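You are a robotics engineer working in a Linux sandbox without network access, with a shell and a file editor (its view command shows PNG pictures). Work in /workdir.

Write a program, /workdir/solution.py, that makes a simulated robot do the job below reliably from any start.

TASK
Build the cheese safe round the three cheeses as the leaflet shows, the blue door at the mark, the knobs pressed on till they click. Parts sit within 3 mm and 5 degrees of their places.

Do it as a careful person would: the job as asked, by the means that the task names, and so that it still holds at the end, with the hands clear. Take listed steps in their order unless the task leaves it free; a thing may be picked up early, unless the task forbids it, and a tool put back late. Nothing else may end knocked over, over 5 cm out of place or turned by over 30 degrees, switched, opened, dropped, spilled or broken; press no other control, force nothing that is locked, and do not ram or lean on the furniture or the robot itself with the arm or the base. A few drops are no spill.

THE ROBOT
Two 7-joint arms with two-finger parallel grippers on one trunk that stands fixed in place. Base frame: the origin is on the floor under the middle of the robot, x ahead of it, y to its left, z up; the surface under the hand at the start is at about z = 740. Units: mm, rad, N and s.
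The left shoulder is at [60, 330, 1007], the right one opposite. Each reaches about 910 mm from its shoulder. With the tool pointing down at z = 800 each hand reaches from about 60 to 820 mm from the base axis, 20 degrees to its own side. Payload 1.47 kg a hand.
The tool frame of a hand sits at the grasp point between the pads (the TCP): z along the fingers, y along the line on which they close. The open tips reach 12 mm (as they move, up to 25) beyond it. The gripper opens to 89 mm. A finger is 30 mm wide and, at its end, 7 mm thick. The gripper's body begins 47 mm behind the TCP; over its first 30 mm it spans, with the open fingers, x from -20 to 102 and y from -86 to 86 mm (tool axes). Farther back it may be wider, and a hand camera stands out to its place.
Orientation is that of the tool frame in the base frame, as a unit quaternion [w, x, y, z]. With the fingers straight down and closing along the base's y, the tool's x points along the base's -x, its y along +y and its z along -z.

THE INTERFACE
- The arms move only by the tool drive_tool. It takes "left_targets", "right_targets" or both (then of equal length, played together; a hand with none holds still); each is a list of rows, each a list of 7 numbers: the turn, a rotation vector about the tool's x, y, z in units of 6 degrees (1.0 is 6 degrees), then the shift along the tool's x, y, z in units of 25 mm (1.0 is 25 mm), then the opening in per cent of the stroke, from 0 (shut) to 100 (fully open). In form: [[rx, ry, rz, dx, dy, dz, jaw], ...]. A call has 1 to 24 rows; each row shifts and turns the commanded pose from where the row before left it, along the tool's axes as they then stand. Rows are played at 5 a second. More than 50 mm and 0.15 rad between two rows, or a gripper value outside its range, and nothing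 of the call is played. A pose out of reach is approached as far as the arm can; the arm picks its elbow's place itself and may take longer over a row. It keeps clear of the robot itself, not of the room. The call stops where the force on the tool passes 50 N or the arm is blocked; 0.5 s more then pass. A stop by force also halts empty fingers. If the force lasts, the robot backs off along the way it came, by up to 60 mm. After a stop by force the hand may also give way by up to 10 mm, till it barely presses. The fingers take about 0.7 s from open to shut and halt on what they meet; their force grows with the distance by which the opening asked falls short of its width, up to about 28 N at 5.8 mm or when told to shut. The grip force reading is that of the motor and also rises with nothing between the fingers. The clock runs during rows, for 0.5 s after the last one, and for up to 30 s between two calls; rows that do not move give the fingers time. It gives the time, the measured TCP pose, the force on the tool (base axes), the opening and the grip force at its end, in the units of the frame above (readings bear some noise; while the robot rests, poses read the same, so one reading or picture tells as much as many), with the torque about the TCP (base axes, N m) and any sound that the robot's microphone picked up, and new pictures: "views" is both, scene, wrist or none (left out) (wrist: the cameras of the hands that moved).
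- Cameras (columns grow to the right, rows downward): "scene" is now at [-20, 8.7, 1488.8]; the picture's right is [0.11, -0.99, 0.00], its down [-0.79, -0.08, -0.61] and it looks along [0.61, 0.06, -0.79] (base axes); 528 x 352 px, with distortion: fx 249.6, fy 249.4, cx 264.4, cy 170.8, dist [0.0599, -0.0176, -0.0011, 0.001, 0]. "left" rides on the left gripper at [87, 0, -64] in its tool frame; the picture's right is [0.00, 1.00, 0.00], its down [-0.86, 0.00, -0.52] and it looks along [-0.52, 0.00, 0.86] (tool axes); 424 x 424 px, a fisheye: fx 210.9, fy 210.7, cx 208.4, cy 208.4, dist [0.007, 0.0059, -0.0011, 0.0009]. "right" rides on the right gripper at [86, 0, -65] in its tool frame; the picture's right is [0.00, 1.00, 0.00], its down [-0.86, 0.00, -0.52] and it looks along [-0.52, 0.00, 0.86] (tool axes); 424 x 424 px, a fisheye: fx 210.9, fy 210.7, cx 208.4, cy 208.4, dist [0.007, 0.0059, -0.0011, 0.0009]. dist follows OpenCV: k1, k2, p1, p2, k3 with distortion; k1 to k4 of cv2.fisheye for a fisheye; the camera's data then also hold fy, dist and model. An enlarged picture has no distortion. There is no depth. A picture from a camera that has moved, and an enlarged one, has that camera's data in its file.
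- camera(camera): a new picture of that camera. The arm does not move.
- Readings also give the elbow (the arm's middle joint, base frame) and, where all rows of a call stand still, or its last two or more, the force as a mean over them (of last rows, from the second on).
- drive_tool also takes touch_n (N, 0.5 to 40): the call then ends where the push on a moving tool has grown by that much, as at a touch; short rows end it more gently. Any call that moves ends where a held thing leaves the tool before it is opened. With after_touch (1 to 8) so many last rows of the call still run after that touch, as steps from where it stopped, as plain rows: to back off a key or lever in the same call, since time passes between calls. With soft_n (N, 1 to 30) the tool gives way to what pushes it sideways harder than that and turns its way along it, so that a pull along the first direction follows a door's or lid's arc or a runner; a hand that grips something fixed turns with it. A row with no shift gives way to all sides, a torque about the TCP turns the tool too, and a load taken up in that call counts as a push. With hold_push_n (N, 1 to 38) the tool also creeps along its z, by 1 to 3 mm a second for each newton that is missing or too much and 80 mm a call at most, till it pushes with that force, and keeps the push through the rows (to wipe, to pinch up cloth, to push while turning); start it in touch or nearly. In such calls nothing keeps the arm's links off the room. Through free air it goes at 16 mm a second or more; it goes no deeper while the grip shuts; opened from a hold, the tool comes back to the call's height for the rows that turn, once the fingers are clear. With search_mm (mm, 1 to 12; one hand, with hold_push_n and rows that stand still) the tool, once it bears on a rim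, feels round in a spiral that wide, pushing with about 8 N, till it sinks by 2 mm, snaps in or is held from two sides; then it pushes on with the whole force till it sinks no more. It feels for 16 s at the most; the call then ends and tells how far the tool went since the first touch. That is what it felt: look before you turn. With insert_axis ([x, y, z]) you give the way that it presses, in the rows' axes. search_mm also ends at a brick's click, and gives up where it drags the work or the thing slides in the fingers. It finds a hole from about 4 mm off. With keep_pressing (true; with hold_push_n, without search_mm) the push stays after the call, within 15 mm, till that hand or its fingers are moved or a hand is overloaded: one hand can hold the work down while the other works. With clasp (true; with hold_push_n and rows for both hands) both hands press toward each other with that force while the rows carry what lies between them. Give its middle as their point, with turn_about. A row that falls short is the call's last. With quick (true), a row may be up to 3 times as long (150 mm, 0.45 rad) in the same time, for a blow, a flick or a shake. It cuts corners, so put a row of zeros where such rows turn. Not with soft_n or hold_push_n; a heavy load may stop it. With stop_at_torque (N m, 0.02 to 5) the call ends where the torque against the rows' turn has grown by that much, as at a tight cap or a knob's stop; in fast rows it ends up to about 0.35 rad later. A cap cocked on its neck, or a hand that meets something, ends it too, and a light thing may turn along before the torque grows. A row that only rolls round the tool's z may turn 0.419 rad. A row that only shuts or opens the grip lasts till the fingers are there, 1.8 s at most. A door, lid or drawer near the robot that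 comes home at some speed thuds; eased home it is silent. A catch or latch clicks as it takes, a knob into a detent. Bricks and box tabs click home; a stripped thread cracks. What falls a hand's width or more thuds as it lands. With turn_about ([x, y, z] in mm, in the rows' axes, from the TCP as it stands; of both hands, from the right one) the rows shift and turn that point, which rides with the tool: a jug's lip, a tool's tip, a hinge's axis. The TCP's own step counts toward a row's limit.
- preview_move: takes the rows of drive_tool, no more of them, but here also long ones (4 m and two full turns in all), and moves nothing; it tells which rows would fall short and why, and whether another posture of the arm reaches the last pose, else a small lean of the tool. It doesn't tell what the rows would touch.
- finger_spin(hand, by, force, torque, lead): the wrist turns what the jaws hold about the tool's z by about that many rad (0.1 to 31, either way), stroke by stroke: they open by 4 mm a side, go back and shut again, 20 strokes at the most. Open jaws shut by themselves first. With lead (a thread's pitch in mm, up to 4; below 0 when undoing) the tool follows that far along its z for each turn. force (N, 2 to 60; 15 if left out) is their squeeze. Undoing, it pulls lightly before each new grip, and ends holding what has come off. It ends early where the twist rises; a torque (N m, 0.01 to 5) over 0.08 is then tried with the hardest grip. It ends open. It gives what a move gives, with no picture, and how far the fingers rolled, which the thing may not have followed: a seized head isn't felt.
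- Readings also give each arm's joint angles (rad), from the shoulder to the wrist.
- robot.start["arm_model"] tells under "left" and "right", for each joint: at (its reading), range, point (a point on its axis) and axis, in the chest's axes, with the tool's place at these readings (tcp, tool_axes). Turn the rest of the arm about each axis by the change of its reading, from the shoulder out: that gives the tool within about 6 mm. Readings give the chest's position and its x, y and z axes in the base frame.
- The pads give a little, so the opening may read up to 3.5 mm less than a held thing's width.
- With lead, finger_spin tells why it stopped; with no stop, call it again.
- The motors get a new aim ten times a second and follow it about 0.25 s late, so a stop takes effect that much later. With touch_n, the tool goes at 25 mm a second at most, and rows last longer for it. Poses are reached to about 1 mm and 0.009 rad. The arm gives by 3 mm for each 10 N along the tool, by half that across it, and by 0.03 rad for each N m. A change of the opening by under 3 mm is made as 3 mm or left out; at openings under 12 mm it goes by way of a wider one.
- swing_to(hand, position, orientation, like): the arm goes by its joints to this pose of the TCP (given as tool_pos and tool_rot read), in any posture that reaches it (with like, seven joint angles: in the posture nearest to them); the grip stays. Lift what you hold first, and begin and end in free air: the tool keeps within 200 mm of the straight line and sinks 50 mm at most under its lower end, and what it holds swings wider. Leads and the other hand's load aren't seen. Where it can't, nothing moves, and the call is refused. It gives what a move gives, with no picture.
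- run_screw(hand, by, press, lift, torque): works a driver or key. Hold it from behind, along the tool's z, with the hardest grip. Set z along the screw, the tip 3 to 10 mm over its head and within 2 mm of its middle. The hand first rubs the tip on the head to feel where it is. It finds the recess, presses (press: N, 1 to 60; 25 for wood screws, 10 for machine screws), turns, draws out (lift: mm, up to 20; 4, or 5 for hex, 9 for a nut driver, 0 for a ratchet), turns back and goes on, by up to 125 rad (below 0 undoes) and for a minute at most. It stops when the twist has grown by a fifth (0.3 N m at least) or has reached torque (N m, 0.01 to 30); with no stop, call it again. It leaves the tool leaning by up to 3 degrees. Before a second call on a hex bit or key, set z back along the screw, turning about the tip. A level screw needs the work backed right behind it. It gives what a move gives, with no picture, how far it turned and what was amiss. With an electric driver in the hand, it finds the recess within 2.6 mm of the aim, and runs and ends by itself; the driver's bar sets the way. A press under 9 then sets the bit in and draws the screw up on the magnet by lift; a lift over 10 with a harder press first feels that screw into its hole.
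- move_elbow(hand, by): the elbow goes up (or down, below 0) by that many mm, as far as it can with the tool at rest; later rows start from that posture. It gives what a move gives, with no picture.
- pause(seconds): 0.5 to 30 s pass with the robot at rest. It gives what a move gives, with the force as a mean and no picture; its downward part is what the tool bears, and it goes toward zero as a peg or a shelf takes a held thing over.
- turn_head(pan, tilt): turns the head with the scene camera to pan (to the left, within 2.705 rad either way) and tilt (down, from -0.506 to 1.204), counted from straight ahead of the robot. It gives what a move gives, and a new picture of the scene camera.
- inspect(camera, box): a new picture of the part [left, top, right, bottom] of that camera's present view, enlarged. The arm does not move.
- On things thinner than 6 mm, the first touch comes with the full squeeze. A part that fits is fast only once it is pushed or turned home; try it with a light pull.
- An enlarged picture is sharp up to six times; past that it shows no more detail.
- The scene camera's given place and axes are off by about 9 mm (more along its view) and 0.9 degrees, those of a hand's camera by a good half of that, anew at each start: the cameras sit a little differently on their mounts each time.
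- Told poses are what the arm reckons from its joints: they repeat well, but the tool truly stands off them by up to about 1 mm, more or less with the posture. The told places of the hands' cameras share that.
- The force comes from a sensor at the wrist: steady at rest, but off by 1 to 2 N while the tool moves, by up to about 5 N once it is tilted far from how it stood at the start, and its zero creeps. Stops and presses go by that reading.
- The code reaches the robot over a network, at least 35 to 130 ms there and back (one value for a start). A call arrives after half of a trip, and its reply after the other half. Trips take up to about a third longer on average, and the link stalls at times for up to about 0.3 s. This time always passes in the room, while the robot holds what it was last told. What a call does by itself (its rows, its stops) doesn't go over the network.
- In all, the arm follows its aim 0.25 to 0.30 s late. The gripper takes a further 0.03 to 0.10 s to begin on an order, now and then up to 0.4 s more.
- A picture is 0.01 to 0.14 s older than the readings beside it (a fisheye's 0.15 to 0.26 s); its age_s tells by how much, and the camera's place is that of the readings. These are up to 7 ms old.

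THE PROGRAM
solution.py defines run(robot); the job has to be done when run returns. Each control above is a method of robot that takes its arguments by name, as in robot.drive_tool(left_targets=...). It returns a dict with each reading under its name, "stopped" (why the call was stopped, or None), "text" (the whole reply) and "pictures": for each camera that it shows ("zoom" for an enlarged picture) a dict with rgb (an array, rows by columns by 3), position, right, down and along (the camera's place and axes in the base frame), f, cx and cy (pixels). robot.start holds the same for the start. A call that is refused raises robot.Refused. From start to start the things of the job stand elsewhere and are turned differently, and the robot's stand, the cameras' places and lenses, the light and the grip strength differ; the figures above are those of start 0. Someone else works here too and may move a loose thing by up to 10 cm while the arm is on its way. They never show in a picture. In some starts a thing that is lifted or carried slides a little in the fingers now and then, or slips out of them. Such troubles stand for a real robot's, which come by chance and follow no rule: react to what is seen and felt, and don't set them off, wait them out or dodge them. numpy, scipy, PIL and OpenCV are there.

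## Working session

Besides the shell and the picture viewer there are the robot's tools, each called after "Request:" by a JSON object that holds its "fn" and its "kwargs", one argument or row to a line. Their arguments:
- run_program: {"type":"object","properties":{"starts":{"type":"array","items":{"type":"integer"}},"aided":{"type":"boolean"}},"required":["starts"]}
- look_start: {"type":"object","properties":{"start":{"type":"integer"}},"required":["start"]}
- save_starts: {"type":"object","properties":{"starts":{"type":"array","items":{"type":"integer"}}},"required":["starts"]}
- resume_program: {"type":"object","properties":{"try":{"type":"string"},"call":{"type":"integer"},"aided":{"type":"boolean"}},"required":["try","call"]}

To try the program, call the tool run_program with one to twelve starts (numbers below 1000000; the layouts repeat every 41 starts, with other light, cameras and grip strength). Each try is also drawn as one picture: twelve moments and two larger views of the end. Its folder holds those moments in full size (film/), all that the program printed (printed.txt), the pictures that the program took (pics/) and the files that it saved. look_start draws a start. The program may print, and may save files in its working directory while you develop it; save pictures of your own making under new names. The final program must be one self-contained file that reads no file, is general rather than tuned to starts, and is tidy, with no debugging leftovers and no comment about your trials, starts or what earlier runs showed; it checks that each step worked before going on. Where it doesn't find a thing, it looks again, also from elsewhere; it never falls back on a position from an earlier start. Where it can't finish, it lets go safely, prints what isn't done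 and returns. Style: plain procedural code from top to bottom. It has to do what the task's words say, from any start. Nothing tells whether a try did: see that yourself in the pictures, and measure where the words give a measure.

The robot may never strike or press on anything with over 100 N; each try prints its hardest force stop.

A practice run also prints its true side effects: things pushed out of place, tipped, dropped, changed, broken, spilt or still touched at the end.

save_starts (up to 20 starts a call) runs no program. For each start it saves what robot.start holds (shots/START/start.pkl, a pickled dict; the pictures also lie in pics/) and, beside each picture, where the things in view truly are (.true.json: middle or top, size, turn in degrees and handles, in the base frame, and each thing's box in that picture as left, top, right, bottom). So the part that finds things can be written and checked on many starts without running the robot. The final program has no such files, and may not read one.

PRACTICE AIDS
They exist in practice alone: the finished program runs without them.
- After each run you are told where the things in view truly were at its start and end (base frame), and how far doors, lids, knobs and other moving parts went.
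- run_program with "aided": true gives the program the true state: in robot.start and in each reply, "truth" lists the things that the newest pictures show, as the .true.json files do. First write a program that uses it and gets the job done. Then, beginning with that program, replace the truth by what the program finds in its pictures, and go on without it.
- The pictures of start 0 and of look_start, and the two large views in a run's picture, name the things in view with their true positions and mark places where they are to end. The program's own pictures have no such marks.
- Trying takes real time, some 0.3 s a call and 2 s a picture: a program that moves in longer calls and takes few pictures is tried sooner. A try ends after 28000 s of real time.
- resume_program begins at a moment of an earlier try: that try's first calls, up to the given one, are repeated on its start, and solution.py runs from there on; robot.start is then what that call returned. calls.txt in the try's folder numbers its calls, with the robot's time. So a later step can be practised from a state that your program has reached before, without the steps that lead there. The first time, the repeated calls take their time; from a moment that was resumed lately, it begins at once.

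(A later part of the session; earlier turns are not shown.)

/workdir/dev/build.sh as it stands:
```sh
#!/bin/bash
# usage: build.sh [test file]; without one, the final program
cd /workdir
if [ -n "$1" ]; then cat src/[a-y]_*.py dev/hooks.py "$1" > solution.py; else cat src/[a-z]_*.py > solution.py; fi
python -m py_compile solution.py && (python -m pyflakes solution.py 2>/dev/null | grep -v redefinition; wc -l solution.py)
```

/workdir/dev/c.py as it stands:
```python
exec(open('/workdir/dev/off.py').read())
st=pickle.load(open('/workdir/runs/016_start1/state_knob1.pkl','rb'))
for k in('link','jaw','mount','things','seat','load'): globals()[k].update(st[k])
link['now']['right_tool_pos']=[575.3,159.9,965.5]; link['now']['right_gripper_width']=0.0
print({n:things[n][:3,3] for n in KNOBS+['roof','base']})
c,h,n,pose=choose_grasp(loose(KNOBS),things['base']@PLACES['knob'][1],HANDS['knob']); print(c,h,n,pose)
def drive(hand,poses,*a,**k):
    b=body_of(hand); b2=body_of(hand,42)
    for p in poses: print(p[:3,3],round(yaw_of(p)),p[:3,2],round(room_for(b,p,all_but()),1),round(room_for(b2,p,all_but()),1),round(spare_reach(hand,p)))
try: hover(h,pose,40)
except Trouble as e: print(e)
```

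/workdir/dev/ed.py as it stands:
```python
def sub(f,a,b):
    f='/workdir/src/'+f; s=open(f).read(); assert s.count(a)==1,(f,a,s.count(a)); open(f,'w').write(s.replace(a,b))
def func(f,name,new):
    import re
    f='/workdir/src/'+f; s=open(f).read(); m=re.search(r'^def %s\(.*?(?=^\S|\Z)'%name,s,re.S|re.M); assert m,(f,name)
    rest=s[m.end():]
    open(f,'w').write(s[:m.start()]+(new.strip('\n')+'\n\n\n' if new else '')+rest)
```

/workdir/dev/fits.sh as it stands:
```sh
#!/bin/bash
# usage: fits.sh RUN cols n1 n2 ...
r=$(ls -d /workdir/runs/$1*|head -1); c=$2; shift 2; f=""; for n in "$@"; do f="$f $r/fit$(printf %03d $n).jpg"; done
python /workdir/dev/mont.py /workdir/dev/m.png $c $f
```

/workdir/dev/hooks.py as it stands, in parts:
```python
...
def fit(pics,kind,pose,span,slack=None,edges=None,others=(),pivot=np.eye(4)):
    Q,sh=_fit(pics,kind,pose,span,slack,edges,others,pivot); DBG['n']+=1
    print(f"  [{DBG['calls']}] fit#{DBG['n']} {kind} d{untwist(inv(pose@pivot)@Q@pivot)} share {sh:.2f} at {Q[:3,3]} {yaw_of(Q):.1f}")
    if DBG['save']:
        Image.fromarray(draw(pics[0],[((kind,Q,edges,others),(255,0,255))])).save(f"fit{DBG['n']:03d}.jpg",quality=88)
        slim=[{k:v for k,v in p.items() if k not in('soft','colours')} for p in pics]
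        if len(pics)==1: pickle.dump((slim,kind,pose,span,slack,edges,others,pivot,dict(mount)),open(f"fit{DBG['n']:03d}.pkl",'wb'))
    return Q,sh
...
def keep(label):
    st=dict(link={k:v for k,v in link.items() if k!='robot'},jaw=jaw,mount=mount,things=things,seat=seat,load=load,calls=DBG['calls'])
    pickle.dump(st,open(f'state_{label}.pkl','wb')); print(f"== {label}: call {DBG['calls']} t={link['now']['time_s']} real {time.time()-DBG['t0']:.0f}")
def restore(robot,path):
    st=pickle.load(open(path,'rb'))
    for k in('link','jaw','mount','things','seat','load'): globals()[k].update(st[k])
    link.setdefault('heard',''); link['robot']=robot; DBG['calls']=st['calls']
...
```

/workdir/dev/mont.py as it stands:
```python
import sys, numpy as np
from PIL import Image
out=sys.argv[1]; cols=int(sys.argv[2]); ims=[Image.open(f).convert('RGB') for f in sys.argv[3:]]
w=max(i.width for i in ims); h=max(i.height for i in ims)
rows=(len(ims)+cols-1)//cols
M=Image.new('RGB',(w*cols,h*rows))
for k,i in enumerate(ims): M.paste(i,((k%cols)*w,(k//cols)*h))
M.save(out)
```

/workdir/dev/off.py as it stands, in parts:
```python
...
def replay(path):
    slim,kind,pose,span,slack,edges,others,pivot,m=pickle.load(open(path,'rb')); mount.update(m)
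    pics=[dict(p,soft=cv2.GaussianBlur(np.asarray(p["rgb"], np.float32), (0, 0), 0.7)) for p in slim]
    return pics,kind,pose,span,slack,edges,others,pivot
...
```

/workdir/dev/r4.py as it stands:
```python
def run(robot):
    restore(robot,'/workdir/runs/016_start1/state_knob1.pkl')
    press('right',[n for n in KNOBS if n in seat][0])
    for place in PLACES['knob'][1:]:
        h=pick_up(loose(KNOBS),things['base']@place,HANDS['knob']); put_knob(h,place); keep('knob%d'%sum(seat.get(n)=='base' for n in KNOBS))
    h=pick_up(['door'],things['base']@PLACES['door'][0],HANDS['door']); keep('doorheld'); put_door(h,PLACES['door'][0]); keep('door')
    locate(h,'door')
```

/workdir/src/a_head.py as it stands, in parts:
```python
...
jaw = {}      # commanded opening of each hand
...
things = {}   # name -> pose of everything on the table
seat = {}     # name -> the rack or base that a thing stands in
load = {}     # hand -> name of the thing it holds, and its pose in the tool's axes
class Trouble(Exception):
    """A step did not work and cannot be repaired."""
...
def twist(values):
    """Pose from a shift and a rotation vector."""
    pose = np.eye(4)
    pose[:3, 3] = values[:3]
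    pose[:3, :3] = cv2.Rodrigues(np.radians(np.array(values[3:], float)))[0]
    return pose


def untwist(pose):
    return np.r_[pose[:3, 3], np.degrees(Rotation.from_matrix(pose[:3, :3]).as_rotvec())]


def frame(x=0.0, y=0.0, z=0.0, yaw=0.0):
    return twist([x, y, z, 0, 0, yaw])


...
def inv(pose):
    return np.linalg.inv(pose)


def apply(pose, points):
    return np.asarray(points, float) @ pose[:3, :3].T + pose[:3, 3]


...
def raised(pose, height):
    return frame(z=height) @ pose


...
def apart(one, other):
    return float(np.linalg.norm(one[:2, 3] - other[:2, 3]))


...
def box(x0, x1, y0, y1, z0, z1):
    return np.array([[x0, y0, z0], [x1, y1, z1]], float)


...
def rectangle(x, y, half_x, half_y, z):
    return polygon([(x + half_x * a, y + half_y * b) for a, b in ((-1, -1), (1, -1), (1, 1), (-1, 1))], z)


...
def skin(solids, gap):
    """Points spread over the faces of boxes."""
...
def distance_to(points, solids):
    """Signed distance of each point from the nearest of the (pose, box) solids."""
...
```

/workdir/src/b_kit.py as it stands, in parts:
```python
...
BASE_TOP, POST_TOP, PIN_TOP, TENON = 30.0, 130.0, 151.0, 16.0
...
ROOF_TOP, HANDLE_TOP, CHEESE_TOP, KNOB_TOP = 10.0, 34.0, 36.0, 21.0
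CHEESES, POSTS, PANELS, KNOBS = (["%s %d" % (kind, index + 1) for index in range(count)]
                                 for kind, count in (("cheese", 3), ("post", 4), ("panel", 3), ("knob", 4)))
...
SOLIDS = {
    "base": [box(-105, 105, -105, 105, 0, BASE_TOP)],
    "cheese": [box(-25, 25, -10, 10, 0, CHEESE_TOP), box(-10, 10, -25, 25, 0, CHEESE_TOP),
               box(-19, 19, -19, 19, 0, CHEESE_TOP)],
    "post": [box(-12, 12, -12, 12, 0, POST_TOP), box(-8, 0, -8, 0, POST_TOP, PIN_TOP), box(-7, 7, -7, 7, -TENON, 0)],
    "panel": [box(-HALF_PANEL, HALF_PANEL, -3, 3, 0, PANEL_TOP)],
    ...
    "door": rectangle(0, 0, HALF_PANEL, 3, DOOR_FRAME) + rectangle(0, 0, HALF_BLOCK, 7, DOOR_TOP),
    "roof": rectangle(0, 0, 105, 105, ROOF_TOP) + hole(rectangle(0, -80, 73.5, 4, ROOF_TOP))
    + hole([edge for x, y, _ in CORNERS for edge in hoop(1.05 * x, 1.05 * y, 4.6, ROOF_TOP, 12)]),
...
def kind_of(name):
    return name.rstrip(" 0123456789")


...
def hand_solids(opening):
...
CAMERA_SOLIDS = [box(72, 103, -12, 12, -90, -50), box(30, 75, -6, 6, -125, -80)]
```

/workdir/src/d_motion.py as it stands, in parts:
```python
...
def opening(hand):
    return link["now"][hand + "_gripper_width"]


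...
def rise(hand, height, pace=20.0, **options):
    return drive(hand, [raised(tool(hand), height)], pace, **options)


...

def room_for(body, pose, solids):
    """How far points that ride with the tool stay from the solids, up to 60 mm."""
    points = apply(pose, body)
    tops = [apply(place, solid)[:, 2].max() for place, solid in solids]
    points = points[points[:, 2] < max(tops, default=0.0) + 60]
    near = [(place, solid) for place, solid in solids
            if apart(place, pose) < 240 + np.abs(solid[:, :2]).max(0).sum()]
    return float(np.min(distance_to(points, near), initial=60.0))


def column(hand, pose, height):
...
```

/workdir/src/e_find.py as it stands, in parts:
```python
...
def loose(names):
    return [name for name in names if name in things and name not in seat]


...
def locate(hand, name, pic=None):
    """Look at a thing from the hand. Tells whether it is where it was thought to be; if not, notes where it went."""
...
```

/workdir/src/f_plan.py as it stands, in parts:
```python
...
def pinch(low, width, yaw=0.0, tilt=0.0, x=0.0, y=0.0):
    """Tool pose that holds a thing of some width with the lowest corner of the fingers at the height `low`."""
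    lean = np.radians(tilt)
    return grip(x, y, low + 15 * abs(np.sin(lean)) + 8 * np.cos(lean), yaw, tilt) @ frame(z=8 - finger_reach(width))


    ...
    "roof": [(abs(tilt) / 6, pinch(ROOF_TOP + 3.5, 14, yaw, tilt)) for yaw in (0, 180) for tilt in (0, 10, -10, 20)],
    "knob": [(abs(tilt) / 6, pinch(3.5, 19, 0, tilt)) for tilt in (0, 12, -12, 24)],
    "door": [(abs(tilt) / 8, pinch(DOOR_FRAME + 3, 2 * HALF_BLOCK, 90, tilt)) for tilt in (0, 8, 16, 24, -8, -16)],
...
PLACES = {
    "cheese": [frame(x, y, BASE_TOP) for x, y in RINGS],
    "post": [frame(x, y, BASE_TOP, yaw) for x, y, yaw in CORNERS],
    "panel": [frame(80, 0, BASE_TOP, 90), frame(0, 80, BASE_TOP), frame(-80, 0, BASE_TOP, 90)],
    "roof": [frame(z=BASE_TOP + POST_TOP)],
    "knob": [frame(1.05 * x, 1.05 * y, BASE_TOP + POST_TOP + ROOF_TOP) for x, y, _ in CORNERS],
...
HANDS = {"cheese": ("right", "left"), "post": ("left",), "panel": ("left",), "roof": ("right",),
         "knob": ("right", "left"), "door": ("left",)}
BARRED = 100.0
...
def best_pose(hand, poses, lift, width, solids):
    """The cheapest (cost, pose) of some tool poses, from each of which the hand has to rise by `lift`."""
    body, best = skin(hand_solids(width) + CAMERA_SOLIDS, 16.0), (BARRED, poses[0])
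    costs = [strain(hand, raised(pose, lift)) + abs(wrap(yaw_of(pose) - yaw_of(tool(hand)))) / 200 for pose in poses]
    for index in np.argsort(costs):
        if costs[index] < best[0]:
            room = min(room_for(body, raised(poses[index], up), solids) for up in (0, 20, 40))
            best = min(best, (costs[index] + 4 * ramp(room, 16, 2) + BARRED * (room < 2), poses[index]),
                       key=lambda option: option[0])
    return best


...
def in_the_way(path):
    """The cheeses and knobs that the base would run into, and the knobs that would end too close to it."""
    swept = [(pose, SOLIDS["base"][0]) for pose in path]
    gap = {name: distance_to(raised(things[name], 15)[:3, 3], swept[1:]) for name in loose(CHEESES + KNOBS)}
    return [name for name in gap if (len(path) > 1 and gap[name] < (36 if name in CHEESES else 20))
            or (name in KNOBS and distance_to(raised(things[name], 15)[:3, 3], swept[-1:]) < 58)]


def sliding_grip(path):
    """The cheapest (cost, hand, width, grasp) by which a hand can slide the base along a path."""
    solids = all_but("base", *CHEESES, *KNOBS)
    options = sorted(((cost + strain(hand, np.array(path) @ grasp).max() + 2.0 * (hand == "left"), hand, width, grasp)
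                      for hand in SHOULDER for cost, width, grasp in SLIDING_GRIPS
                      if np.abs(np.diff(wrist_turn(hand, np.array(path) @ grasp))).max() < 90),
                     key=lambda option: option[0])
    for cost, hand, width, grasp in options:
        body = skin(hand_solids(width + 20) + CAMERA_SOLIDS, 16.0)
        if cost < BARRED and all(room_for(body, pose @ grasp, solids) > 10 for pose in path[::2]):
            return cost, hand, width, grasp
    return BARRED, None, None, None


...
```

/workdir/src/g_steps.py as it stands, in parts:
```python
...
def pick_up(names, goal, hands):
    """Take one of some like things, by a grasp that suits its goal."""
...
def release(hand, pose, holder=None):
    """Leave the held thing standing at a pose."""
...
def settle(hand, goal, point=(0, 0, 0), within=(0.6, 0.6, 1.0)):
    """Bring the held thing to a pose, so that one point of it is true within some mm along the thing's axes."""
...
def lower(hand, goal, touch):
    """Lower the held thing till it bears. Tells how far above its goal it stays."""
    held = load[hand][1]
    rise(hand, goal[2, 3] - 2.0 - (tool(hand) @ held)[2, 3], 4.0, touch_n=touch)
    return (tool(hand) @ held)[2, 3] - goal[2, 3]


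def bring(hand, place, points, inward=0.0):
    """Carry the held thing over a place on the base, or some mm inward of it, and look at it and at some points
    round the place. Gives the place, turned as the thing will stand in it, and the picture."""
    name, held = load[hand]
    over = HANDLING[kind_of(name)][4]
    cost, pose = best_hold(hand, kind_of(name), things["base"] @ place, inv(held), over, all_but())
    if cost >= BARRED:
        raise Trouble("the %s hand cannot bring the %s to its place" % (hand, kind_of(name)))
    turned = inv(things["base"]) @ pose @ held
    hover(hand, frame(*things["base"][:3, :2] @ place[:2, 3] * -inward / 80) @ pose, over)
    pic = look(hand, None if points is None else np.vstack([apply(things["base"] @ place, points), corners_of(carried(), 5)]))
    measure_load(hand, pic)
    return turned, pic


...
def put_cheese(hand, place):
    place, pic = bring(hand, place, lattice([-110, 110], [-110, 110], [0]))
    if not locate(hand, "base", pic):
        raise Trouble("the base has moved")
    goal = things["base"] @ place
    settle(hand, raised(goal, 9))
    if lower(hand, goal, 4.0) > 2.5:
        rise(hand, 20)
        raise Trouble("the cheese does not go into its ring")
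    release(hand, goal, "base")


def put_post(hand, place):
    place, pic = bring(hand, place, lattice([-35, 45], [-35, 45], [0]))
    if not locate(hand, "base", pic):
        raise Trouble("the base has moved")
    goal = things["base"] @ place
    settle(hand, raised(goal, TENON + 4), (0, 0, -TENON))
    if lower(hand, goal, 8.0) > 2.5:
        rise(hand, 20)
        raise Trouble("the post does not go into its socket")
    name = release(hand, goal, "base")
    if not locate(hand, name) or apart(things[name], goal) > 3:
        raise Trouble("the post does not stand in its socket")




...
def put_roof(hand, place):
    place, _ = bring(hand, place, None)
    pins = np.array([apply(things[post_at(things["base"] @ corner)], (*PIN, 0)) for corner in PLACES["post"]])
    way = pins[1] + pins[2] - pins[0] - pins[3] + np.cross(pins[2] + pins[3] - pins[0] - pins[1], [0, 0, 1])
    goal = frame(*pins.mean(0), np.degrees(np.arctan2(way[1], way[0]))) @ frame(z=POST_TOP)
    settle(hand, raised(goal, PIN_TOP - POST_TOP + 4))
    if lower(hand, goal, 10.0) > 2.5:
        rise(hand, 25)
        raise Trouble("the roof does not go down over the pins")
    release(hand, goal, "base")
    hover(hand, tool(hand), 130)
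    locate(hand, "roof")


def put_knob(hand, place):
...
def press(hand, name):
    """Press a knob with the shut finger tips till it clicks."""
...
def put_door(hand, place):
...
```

```bash
cd /workdir && python - <<'EOF'
exec(open('/workdir/dev/ed.py').read())
func('d_motion.py','body_of','''
def hand_points(width):
    return skin(hand_solids(width) + CAMERA_SOLIDS, 14.0)


def body_of(hand):
    """Points on the hand and on what it holds, in the tool's axes."""
    if hand not in load:
        return np.vstack([hand_points(opening(hand)), hand_points(jaw[hand])])
    name, held = load[hand]
    return np.vstack([hand_points(opening(hand)), apply(held, skin(SOLIDS[kind_of(name)], 12.0))])
''')
func('d_motion.py','room_for','''
def room_for(body, pose, solids):
    """How far points that ride with the tool stay from the solids and from all below them, up to 60 mm."""
    points = apply(pose, body)
    tops = [apply(place, solid)[:, 2].max() for place, solid in solids]
    points = points[points[:, 2] < max(tops, default=0.0) + 60]
    near = [(place, solid - box(0, 0, 0, 0, 400, 0)) for place, solid in solids
            if apart(place, pose) < 240 + np.abs(solid[:, :2]).max(0).sum()]
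    return float(np.min(distance_to(points, near), initial=60.0))
''')
sub('f_plan.py','''    body, best = skin(hand_solids(width) + CAMERA_SOLIDS, 16.0), (BARRED, poses[0])''','''    body, best = hand_points(width), (BARRED, poses[0])''')
sub('f_plan.py','''min(room_for(body, raised(poses[index], up), solids) for up in (0, 20, 40))''','''room_for(body, poses[index], solids)''')
sub('f_plan.py','''skin(hand_solids(width + 20) + CAMERA_SOLIDS, 16.0)''','''hand_points(width + 20)''')
sub('f_plan.py','swept[-1:]) < 58)','swept[-1:]) < 85)')
sub('f_plan.py','pinch(3.5, 19, 0, tilt)) for tilt in (0, 12, -12, 24)]','pinch(3.5, 19, 0, tilt)) for tilt in (0, 12, -12, 24, -24, 36)]')
EOF
sed -i 's/b2=body_of(hand,42)/b2=hand_points(42)/' dev/c.py; python dev/c.py; cat dev/p.py
```

```text
{'knob 1': array([351.,  24., 740.]), 'knob 2': array([579.14, 164.06, 910.  ]), 'knob 3': array([ 384., -224.,  740.]), 'knob 4': array([ 531., -111.,  740.]), 'roof': array([521.23,  61.17, 900.  ]), 'base': array([521.27,  60.32, 740.  ])}
4.641364509822474 right knob 3 [[   0.71    0.71    0.    384.  ]
 [   0.71   -0.71    0.   -224.  ]
 [   0.      0.     -1.    768.49]
 [   0.      0.      0.      1.  ]]
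[575.3 159.9 985.5] 46 [ 0.15  0.15 -0.98] 27.8 31.2 30
[559.36 127.91 985.5 ] 46 [ 0.14  0.14 -0.98] 34.9 36.8 57
[543.42  95.92 985.5 ] 46 [ 0.12  0.13 -0.98] 25.6 25.6 84
[527.47  63.92 985.5 ] 46 [ 0.11  0.12 -0.99] 25.1 26.7 110
[511.53  31.93 985.5 ] 46 [ 0.1   0.1  -0.99] 26.7 26.7 135
[495.59  -0.06 985.5 ] 45 [ 0.09  0.09 -0.99] 32.6 32.6 159
[479.65 -32.05 985.5 ] 45 [ 0.08  0.08 -0.99] 38.7 41.7 183
[463.71 -64.04 985.5 ] 45 [ 0.06  0.06 -1.  ] 41.4 41.9 206
[447.77 -96.03 985.5 ] 45 [ 0.05  0.05 -1.  ] 50.1 50.1 227
[ 431.82 -128.03  985.5 ] 45 [ 0.04  0.04 -1.  ] 60.0 60.0 248
[ 415.88 -160.02  985.5 ] 45 [ 0.03  0.03 -1.  ] 60.0 60.0 267
[ 399.94 -192.01  985.5 ] 45 [ 0.01  0.01 -1.  ] 60.0 60.0 285
[ 384.  -224.   985.5] 45 [ 0.  0. -1.] 60.0 60.0 301
[ 384.  -224.   950.1] 45 [ 0.  0. -1.] 60.0 60.0 323
[ 384.  -224.   914.7] 45 [ 0.  0. -1.] 60.0 60.0 342
[ 384.  -224.   879.3] 45 [ 0.  0. -1.] 60.0 60.0 359
[ 384.   -224.    843.89] 45 [ 0.  0. -1.] 58.6 60.0 371
[ 384.   -224.    808.49] 45 [ 0.  0. -1.] 23.2 25.8 380
the right hand was stopped on its way
exec(open('/workdir/dev/off.py').read())
link['now']={}
for h in SHOULDER:
    P=park_pose(h); link['now'][h+'_tool_pos']=P[:3,3]; link['now'][h+'_tool_rot']=np.roll(Rotation.from_matrix(P[:3,:3]).as_quat(),1); link['now'][h+'_gripper_width']=88
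ims=[]
def plot(path,extra=()):
    im=np.full((350,560,3),255,np.uint8)
    px=lambda p:np.rint(np.c_[(560-p[:,1])/2,(950-p[:,0])/2]).astype(np.int32)
    def poly(pose,solid,c,t=1): cv2.polylines(im,[px(apply(pose,[[solid[0,0],solid[0,1],0],[solid[1,0],solid[0,1],0],[solid[1,0],solid[1,1],0],[solid[0,0],solid[1,1],0]]))],True,c,t)
    bl=in_the_way(path)
    for n in things: poly(things[n],SOLIDS[kind_of(n)][0],(255,0,0) if n in bl else (0,0,0))
    for p in path[::3]: poly(p,SOLIDS['base'][0],(200,200,255))
    poly(path[-1],SOLIDS['base'][0],(0,0,255),2)
    for p in (path[0],path[-1]): poly(p,box(-35,35,-100,-92,0,0),(0,0,255),2)
    for p in extra: poly(p,box(-8,8,-8,8,0,0),(0,160,0),2)
    cv2.polylines(im,[px(np.array([[np.polyval(link['edge'],y),y] for y in(-600,600)]))],False,(0,150,0))
    return im
for s in (map(int,sys.argv[1:]) if sys.argv[1:] else range(12)):
    things.clear(); seat.clear(); mount['scene']=np.zeros(6)
    pics=[picture(p,'scene') for p in pickle.load(open(f'runs/009_start{s}/survey.pkl','rb'))]
    b=[frame(*x['centre'][:2],740,x['yaw']) for x in truth(s) if 'base' in x['name']][0]
    things['base']=b; register_head(pics); m=survey(pics,True); t=time.time()
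    path=choose_site(); t=time.time()-t; site=path[-1]; bl=in_the_way(path)
    g=sliding_grip(path) if len(path)>1 else (0,None,None)
    print(s,m,'site',site[:2,3],'turn',round(wrap(yaw_of(site)-yaw_of(b))),'dL',round(apart(site,frame(60,330))),'strain',site_strain(site[None]),'grip',round(g[0],1),g[1:3],bl,f'{t:.1f}s')
    ims.append(plot(path,[free_place(n,path) for n in bl]))
    print('    rack err',np.mean([ (things[f'post {i+1}'][:2,3]-x['centre'][:2]) for i,x in enumerate([x for x in truth(s) if 'grooved' in x['name']])],0),np.mean([ (things[f'panel {i+1}'][:2,3]-x['centre'][:2]) for i,x in enumerate([x for x in truth(s) if 'gauze' in x['name']])],0))
save(ims,3)
```

```bash
cd /workdir && dev/build.sh dev/r4.py
```

```text
1393 solution.py
```

Request:
{"fn": "resume_program", "kwargs": {
  "try": "016_start1",
  "call": 298
}}

```text
start 1: the program crashed; ended at 545 s after 56 calls; force stops 0; side effects: cs knob is still touched; picture: runs/021_start1/film.png
truly, at the start (base frame, mm): cheese safe base middle [583.0, 57.0, 757.0], turned -172.0 degrees; small round cheese middle [394.0, -62.0, 758.0], turned -5.0 degrees; small round cheese middle [481.0, -224.0, 758.0], turned -90.0 degrees; small round cheese middle [423.0, -344.0, 758.0], turned 95.0 degrees; grooved post middle [360.0, 379.0, 831.0], turned -89.0 degrees; grooved post middle [361.0, 319.0, 831.0], turned -89.0 degrees; grooved post middle [362.0, 259.0, 831.0], turned 91.0 degrees; grooved post middle [363.0, 199.0, 831.0], turned 1.0 degrees; gauze panel middle [479.0, 353.0, 810.0], turned -99.0 degrees; gauze panel middle [520.0, 346.0, 810.0], turned -99.0 degrees; gauze panel middle [562.0, 340.0, 810.0], turned -99.0 degrees; sliding door panel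 middle [605.0, 333.0, 829.0], turned -99.0 degrees; cheese safe roof middle [711.0, -273.0, 757.0], turned 153.0 degrees; post knob middle [352.0, 24.0, 750.0], turned 150.0 degrees; post knob middle [390.0, 124.0, 750.0], turned 153.0 degrees; post knob middle [412.0, 36.0, 750.0], turned -169.0 degrees
truly, at the end (base frame, mm): cheese safe base middle [521.0, 61.0, 757.0], turned -164.0 degrees; small round cheese middle [547.0, 101.0, 788.0], turned -89.0 degrees; small round cheese middle [478.0, 81.0, 788.0], turned 35.0 degrees; grooved post middle [620.0, 5.0, 838.0], turned 106.0 degrees; grooved post middle [576.0, 160.0, 837.0], turned -164.0 degrees; grooved post middle [422.0, 117.0, 838.0], turned -74.0 degrees; grooved post middle [466.0, -38.0, 837.0], turned 15.0 degrees; gauze panel middle [543.0, -16.0, 834.0], turned 15.0 degrees; gauze panel middle [598.0, 83.0, 834.0], turned 106.0 degrees; gauze panel middle [444.0, 40.0, 834.0], turned -74.0 degrees; sliding door panel middle [605.0, 333.0, 829.0], turned -99.0 degrees; cheese safe roof middle [520.0, 61.0, 917.0], turned -164.0 degrees; post knob middle [463.0, -43.0, 921.0], turned 46.0 degrees; post knob middle [579.0, 165.0, 921.0], turned -172.0 degrees; post knob middle [417.0, 119.0, 921.0], turned 177.0 degrees; post knob middle [626.0, -3.0, 946.0], turned 82.0 degrees
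[332] fit#6 knob d[-0.    0.03 -0.    0.02 -0.   -0.  ] share 0.26 at [462.93 -42.15 949.2 ] -104.0
  [332] fit#7 knob d[-1.23 -0.71  0.54  0.08 -0.    0.01] share 0.77 at [462.2  -43.39 948.67] -104.0
  [332] fit#8 roof d[0.78 0.36 0.   0.   0.   0.1 ] share 0.96 at [520.09  61.11 900.  ] -164.1
  [333] settle t=513.8 ['right'] ->  pos [463.1 -41.9 953.6] F [-0.1 -0.3 -0.3] w 19.2 g 26.2 miss [-0.21 -0.15 -0.68] rot [ 0.07 -0.1  -0.09]
  [334] lower t=515.6 ['right', 4.0] -> 0.38 pos [462.9 -41.5 939.3] F [-0.1 -0.2  0.8] w 19.2 g 25.3 
  [335] set_jaw t=516.6 ['right', 42.0] ->  pos [462.9 -41.5 939.3] F [-0.1 -0.2  0. ] w 42.0 g 0.0 
  [338] set_jaw t=519.7 ['right', 0.0] ->  pos [462.4 -43.3 966.8] F [-0.2 -0.2  0. ] w 0.0 g 19.9 
  [339] drive_tool t=522.0 stopped=stopped in row 9 (right hand): the force on the tool changed by as much as was asked; the commanded pose now lies on the row's line, as far along as t ['heard: snap']
  [340] press t=522.9 ['right', 'knob 1'] ->  pos [462.2 -44.  967.8] F [-0.1  0.1 -0.3] w 0.0 g 20.0 
== knob3: call 340 t=522.9 real 124
  [344] fit#9 knob d[0.35 0.41 0.   0.   0.   0.  ] share 0.97 at [ 531.35 -109.09  740.  ] 0.0
  [347] set_jaw t=536.6 ['right', 0.0] ->  pos [ 530.4 -108.7  769.2] F [-0.2  0.   0. ] w 18.8 g 24.6 
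  [351] fit#10 knob d[-0.   -0.12 -0.    0.01 -0.    0.  ] share 0.62 at [624.2    3.41 950.7 ] 31.0
  [351] fit#11 knob d[-0.4  -0.32  0.11 -0.01 -0.   -0.01] share 0.79 at [624.13   3.91 950.59] 31.0
  [351] fit#12 roof d[-0.45  4.35  0.    0.    0.   -0.03] share 0.85 at [521.72  57.04 900.  ] -164.1
  [352] settle t=542.6 ['right'] ->  pos [625.1  -1.8 953. ] F [0.1 0.  0.1] w 18.8 g 25.1 miss [-0.07  0.21  0.3 ] rot [-0.27 -0.16 -0.09]
  [353] lower t=543.9 ['right', 4.0] -> 10.3 pos [625.6  -1.6 949.6] F [ 0.2  0.3 -0.1] w 18.8 g 25.0 
Traceback (most recent call last):
  File "solution.py", line 1391, in run
    h=pick_up(loose(KNOBS),things['base']@place,HANDS['knob']); put_knob(h,place); keep('knob%d'%sum(seat.get(n)=='base' for n in KNOBS))
                                                                ~~~~~~~~^^^^^^^^^
  File "solution.py", line 1305, in put_knob
    raise Trouble("the knob does not go over its pin")
<run_path>.Trouble: the knob does not go over its pin
```

```bash
cd /workdir && cut -c1-200 runs/021_start1/printed.txt | head -24; dev/fits.sh 021 2 4 7 11 12
```

```text
  [300] set_jaw t=460.4 ['right', 0.0] ->  pos [575.7 160.8 967.4] F [ 0.4 -0.1  0.2] w 0.0 g 20.3 
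  [301] drive_tool t=463.2 stopped=stopped in row 11 (right hand): the force on the tool changed by as much as was asked; the commanded pose now lies on the row's line, as far along as  ['heard: snap'
  [302] press t=464.2 ['right', 'knob 2'] ->  pos [574.7 159.7 966.1] F [-0.1  0.3  0.2] w 0.0 g 20.7 
  [305] fit#1 knob d[0.68 0.76 0.   0.   0.   0.  ] share 0.99 at [ 383.18 -224.74  740.  ] 0.0
  [308] set_jaw t=475.1 ['right', 0.0] ->  pos [ 383.2 -225.5  769. ] F [-0.1  0.1  0.3] w 18.8 g 25.1 
  [312] fit#2 knob d[ 0.    0.02  0.    0.02 -0.   -0.  ] share 0.57 at [417.94 117.82 948.6 ] 0.9
  [312] fit#3 knob d[-0.49 -0.24  0.55  0.01 -0.   -0.  ] share 0.63 at [417.42 117.64 948.05] 0.9
  [312] fit#4 roof d[ 0.33 -0.61  0.    0.    0.    0.01] share 0.81 at [520.74  61.67 900.  ] -164.2
  [314] settle t=484.1 ['right'] ->  pos [417.2 118.2 954.1] F [-0.2  0.4 -0.2] w 18.8 g 24.6 miss [ 0.05  0.19 -0.55] rot [0.03 0.03 0.02]
  [315] lower t=485.9 ['right', 4.0] -> 0.25 pos [417.  118.5 939.8] F [-0.1  0.   0.6] w 18.8 g 24.8 
  [316] set_jaw t=486.8 ['right', 42.0] ->  pos [417.  118.5 939.8] F [ 0.  -0.1  0.5] w 42.0 g 0.1 
  [319] set_jaw t=489.7 ['right', 0.0] ->  pos [417.8 119.  967.4] F [0.3 0.  0.2] w 0.0 g 20.6 
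  [320] drive_tool t=492.3 stopped=stopped in row 10 (right hand): the force on the tool changed by as much as was asked; the commanded pose now lies on the row's line, as far along as  ['heard: snap'
  [321] press t=493.3 ['right', 'knob 3'] ->  pos [416.4 117.  967. ] F [-0.2 -0.1 -0.1] w 0.0 g 20.3 
== knob2: call 321 t=493.3 real 69
  [325] fit#5 knob d[0.87 1.77 0.   0.   0.   0.  ] share 1.00 at [351.87  24.27 740.  ] 0.0
  [328] set_jaw t=506.0 ['right', 0.0] ->  pos [351.   25.  768.4] F [0.2 0.  0.2] w 19.2 g 24.5 
  [332] fit#6 knob d[-0.    0.03 -0.    0.02 -0.   -0.  ] share 0.26 at [462.93 -42.15 949.2 ] -104.0
  [332] fit#7 knob d[-1.23 -0.71  0.54  0.08 -0.    0.01] share 0.77 at [462.2  -43.39 948.67] -104.0
  [332] fit#8 roof d[0.78 0.36 0.   0.   0.   0.1 ] share 0.96 at [520.09  61.11 900.  ] -164.1
  [333] settle t=513.8 ['right'] ->  pos [463.1 -41.9 953.6] F [-0.1 -0.3 -0.3] w 19.2 g 26.2 miss [-0.21 -0.15 -0.68] rot [ 0.07 -0.1  -0.09]
  [334] lower t=515.6 ['right', 4.0] -> 0.38 pos [462.9 -41.5 939.3] F [-0.1 -0.2  0.8] w 19.2 g 25.3 
  [335] set_jaw t=516.6 ['right', 42.0] ->  pos [462.9 -41.5 939.3] F [-0.1 -0.2  0. ] w 42.0 g 0.0 
  [338] set_jaw t=519.7 ['right', 0.0] ->  pos [462.4 -43.3 966.8] F [-0.2 -0.2  0. ] w 0.0 g 19.9 
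```

View /workdir/dev/m.png

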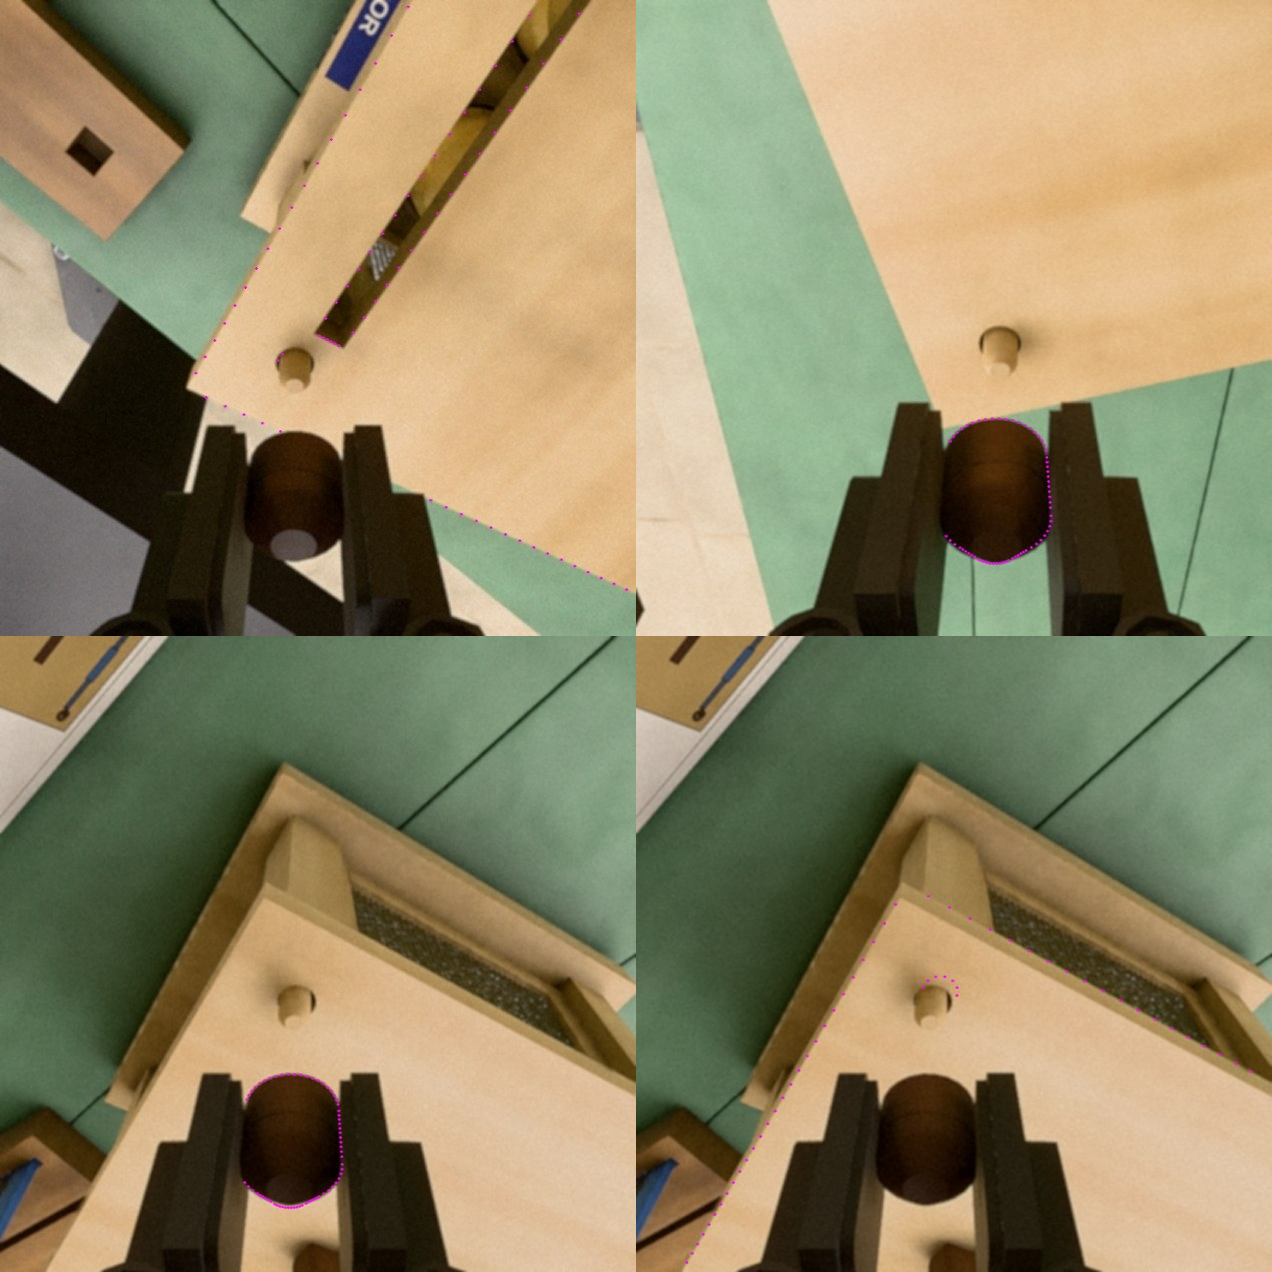

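```bash
cd /workdir && python - <<'EOF'
exec(open('/workdir/dev/ed.py').read())
sub('b_kit.py','"roof": rectangle(0, 0, 105, 105, ROOF_TOP) + hole','"roof": rectangle(0, 0, 105, 105, ROOF_TOP) + rectangle(0, 0, 105, 105, 0) + hole')
EOF
cat > dev/c.py <<'EOF'
exec(open('/workdir/dev/off.py').read())
rng=np.random.default_rng(1)
for r,n in [('016',6),('016',9),('016',13),('021',4),('021',8),('021',12)]:
    pics,kind,pose,span,slack,edges,others,pivot=replay(f'/workdir/runs/{r}_start1/fit{n:03d}.pkl')
    for k in range(4):
        d=np.zeros(6) if k==0 else rng.uniform(-1,1,6)*[8,8,0,0,0,3]
        Q,sh=fit(pics,kind,pose@twist(d),span,slack,edges,others,pivot)
        print(r,n,kind,'end',untwist(inv(pose)@Q)[[0,1,5]],round(sh,2),end=' | ')
    print()
EOF
python dev/c.py
```

```text
016 6 roof end [-0.25 -0.17 -0.33] 1.0 | 016 6 roof end [-0.25 -0.17 -0.33] 1.0 | 016 6 roof end [-0.25 -0.17 -0.33] 1.0 | 016 6 roof end [-0.25 -0.17 -0.33] 1.0 | 
016 9 roof end [-0.16 -0.42  0.07] 1.0 | 016 9 roof end [-0.16 -0.42  0.07] 1.0 | 016 9 roof end [-0.16 -0.42  0.07] 1.0 | 016 9 roof end [-0.16 -0.42  0.07] 1.0 | 
016 13 roof end [ 0.01  1.34 -0.01] 0.7 | 016 13 roof end [ 0.02  1.34 -0.02] 0.7 | 016 13 roof end [ 0.02  1.34 -0.02] 0.7 | 016 13 roof end [ 0.02  0.61 -0.01] 0.72 | 
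021 4 roof end [ 0.35 -0.61  0.  ] 0.75 | 021 4 roof end [ 0.34 -0.61  0.  ] 0.73 | 021 4 roof end [ 0.34 -0.61  0.01] 0.73 | 021 4 roof end [ 0.34 -0.61  0.  ] 0.73 | 
021 8 roof end [0.78 0.36 0.1 ] 0.96 | 021 8 roof end [0.79 0.37 0.11] 0.96 | 021 8 roof end [0.78 0.36 0.1 ] 0.92 | 021 8 roof end [0.78 0.36 0.1 ] 0.96 | 
021 12 roof end [-0.48  0.75 -0.02] 0.83 | 021 12 roof end [-0.48  0.74 -0.02] 0.83 | 021 12 roof end [-0.48  0.75 -0.02] 0.84 | 021 12 roof end [-0.48  0.75 -0.02] 0.84 | 
```

```bash
cd /workdir && python - <<'EOF'
exec(open('/workdir/dev/ed.py').read())
sub('g_steps.py','goal[2, 3] - 2.0 - ','goal[2, 3] - 4.0 - ')
sub('g_steps.py','''def bring(''','''def set_in(hand, goal, clear, touch, point=(0, 0, 0)):
    """Lower the held thing into its place from `clear` mm above it. Where it bears too early, try round about."""
    for x, y in ((0, 0), (2, 0), (-2, 0), (0, 2), (0, -2)):
        settle(hand, raised(goal @ frame(x, y), clear), point)
        height = lower(hand, goal, touch)
        if height < 3.5:
            return release(hand, goal, "base")
        rise(hand, max(clear - height, 3.0))
    raise Trouble("the %s does not go into its place" % kind_of(load[hand][0]))


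def bring(''')
sub('g_steps.py','''    settle(hand, raised(goal, 9))
    if lower(hand, goal, 4.0) > 2.5:
        rise(hand, 20)
        raise Trouble("the cheese does not go into its ring")
    release(hand, goal, "base")
''','''    set_in(hand, goal, 9, 4.0)
''')
sub('g_steps.py','''    settle(hand, raised(goal, TENON + 4), (0, 0, -TENON))
    if lower(hand, goal, 8.0) > 2.5:
        rise(hand, 20)
        raise Trouble("the post does not go into its socket")
    name = release(hand, goal, "base")
''','''    name = set_in(hand, goal, TENON + 4, 8.0, (0, 0, -TENON))
''')
sub('g_steps.py','''    settle(hand, raised(goal, PIN_TOP - POST_TOP + 4))
    if lower(hand, goal, 10.0) > 2.5:
        rise(hand, 25)
        raise Trouble("the roof does not go down over the pins")
    release(hand, goal, "base")
''','''    set_in(hand, goal, PIN_TOP - POST_TOP + 4, 10.0)
''')
sub('g_steps.py','''    goal = things["base"] @ place
    settle(hand, raised(goal, 14))
    if lower(hand, goal, 4.0) > 5:
        rise(hand, 15)
        raise Trouble("the knob does not go over its pin")
    press(hand, release(hand, goal, "base"))
''','''    press(hand, set_in(hand, things["base"] @ place, 14, 4.0))
''')
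EOF
cat > dev/r4.py <<'EOF'
def run(robot):
    restore(robot,'/workdir/runs/021_start1/state_knob3.pkl')
    for place in PLACES['knob'][3:]:
        h=pick_up(loose(KNOBS),things['base']@place,HANDS['knob']); put_knob(h,place); keep('knob%d'%sum(seat.get(n)=='base' for n in KNOBS))
    h=pick_up(['door'],things['base']@PLACES['door'][0],HANDS['door']); keep('doorheld'); put_door(h,PLACES['door'][0]); keep('door')
    locate(h,'door')
EOF
dev/build.sh dev/r4.py
```

```text
1386 solution.py
```

Request:
{"fn": "resume_program", "kwargs": {
  "try": "021_start1",
  "call": 340
}}

```text
start 1: the program ran to its end; ended at 600 s after 52 calls; force stops 0; side effects: none; picture: runs/022_start1/film.png
truly, at the start (base frame, mm): cheese safe base middle [583.0, 57.0, 757.0], turned -172.0 degrees; small round cheese middle [394.0, -62.0, 758.0], turned -5.0 degrees; small round cheese middle [481.0, -224.0, 758.0], turned -90.0 degrees; small round cheese middle [423.0, -344.0, 758.0], turned 95.0 degrees; grooved post middle [360.0, 379.0, 831.0], turned -89.0 degrees; grooved post middle [361.0, 319.0, 831.0], turned -89.0 degrees; grooved post middle [362.0, 259.0, 831.0], turned 91.0 degrees; grooved post middle [363.0, 199.0, 831.0], turned 1.0 degrees; gauze panel middle [479.0, 353.0, 810.0], turned -99.0 degrees; gauze panel middle [520.0, 346.0, 810.0], turned -99.0 degrees; gauze panel middle [562.0, 340.0, 810.0], turned -99.0 degrees; sliding door panel middle [605.0, 333.0, 829.0], turned -99.0 degrees; cheese safe roof middle [711.0, -273.0, 757.0], turned 153.0 degrees; post knob middle [352.0, 24.0, 750.0], turned 150.0 degrees; post knob middle [390.0, 124.0, 750.0], turned 153.0 degrees; post knob middle [412.0, 36.0, 750.0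], turned -169.0 degrees
truly, at the end (base frame, mm): cheese safe base middle [521.0, 61.0, 757.0], turned -164.0 degrees; small round cheese middle [530.0, 32.0, 788.0], turned -4.0 degrees; small round cheese middle [547.0, 101.0, 788.0], turned -89.0 degrees; small round cheese middle [478.0, 81.0, 788.0], turned 35.0 degrees; grooved post middle [620.0, 5.0, 837.0], turned 106.0 degrees; grooved post middle [576.0, 160.0, 837.0], turned -164.0 degrees; grooved post middle [422.0, 116.0, 837.0], turned -75.0 degrees; grooved post middle [466.0, -38.0, 837.0], turned 16.0 degrees; gauze panel middle [543.0, -16.0, 834.0], turned 15.0 degrees; gauze panel middle [598.0, 82.0, 834.0], turned 106.0 degrees; gauze panel middle [445.0, 39.0, 834.0], turned -74.0 degrees; sliding door panel middle [500.0, 138.0, 853.0], turned -164.0 degrees; cheese safe roof middle [521.0, 61.0, 917.0], turned -164.0 degrees; post knob middle [463.0, -43.0, 921.0], turned 47.0 degrees; post knob middle [579.0, 165.0, 921.0], turned -172.0 degrees; post knob middle [418.0, 119.0, 921.0], turned 176.0 degrees
0.1] w 42.0 g 0.1 
  [357] set_jaw t=550.1 ['right', 0.0] ->  pos [625.2   2.2 966.9] F [0.1 0.3 0. ] w 0.0 g 19.6 
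  [358] drive_tool t=552.6 stopped=stopped in row 10 (right hand): the force on the tool changed by as much as was asked; the commanded pose now lies on the row's line, as far along as  ['heard: snap']
  [359] press t=553.5 ['right', 'knob 4'] ->  pos [624.7   2.1 967.3] F [ 0.   0.1 -0.3] w 0.0 g 20.0 
== knob4: call 359 t=553.5 real 176
  [363] fit#5 panel rack d[-1.7   4.24  0.    0.    0.    3.03] share 0.97 at [541.5  342.78 740.  ] -99.0
  [363] fit#6 door d[-0.04  1.69  0.    0.    0.    0.04] share 0.65 at [605.41 332.74 746.  ] -98.9
  [366] set_jaw t=568.4 ['left', 0.0] ->  pos [606.  332.4 917.2] F [-0.2  0.1  0.8] w 52.0 g 24.8 
== doorheld: call 367 t=569.8 real 197
  [370] fit#7 door d[-0.    0.18  0.    0.02  0.    0.1 ] share 0.41 at [499.29 136.86 936.7 ] -164.2
  [370] fit#8 door d[ 0.96  0.27 -0.76  0.47 -0.95  0.2 ] share 0.62 at [499.85 138.98 937.51] -164.4
  [370] fit#9 roof d[ 0.51 -0.26  0.    0.    0.    0.09] share 0.99 at [520.41  60.89 900.  ] -164.0
  [373] settle t=577.0 ['left'] ->  pos [ 493.2  136.5 1085.1] F [-0.3 -0.5  0.1] w 52.0 g 25.0 miss [-0.08 -0.05 -0.37] rot [ 0.2  -0.2   0.13]
  [374] dip t=578.2 ['left', 4.5] -> True pos [ 493.5  136.3 1080. ] F [ 0.  -0.3  0.2] w 52.0 g 24.3 
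  [376] settle t=579.7 ['left'] ->  pos [ 492.9  135.4 1079. ] F [ 0.3 -0.2  0.2] w 52.0 g 24.5 miss [-0.09 -0.2   0.33] rot [-0.   -0.    0.03]
  [377] dip t=580.9 ['left', 4.5] -> True pos [ 493.1  135.8 1074.3] F [0.2 0.  0.2] w 52.0 g 24.4 
  mouth [ -0.1   -0.79 130.     0.     0.    -0.14] half 72.79
  [379] settle t=582.4 ['left'] ->  pos [ 493.9  136.5 1074.9] F [-0.1 -0.3  0.1] w 52.0 g 24.6 miss [0.44 0.17 0.12] rot [-0.27  0.02  0.27]
  [380] dip t=583.6 ['left', 4.5] -> True pos [ 494.1  136.2 1070. ] F [-0.3 -0.3  0.2] w 52.0 g 24.4 
  [384] settle t=586.8 ['left'] ->  pos [ 493.1  137.6 1069.2] F [ 0.2 -0.2  0.1] w 52.0 g 25.0 miss [-0.22 -0.34  0.17] rot [ 0.32 -0.04 -0.3 ]
  [385] dip t=587.9 ['left', 4.5] -> True pos [ 493.4  137.9 1065. ] F [ 0.  -0.6  0. ] w 52.0 g 24.9 
  [388] lower t=596.4 ['left', 12.0] -> 0.89 pos [501.2 136.6 941.3] F [-3.6  0.9  7.2] w 52.0 g 24.8 
  [389] set_jaw t=597.8 ['left', 70.0] ->  pos [501.  136.5 941.3] F [-0.3 -0.3  0.7] w 70.0 g 0.0 
== door: call 390 t=598.8 real 278
  [392] fit#10 door d[-2.41  1.95  0.    0.    0.   -2.87] share 0.56 at [501.04 136.48 770.  ] -167.0
```

```bash
cd /workdir && dev/fits.sh 022 2 6 8 9 10
```

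```text
(no output)
```

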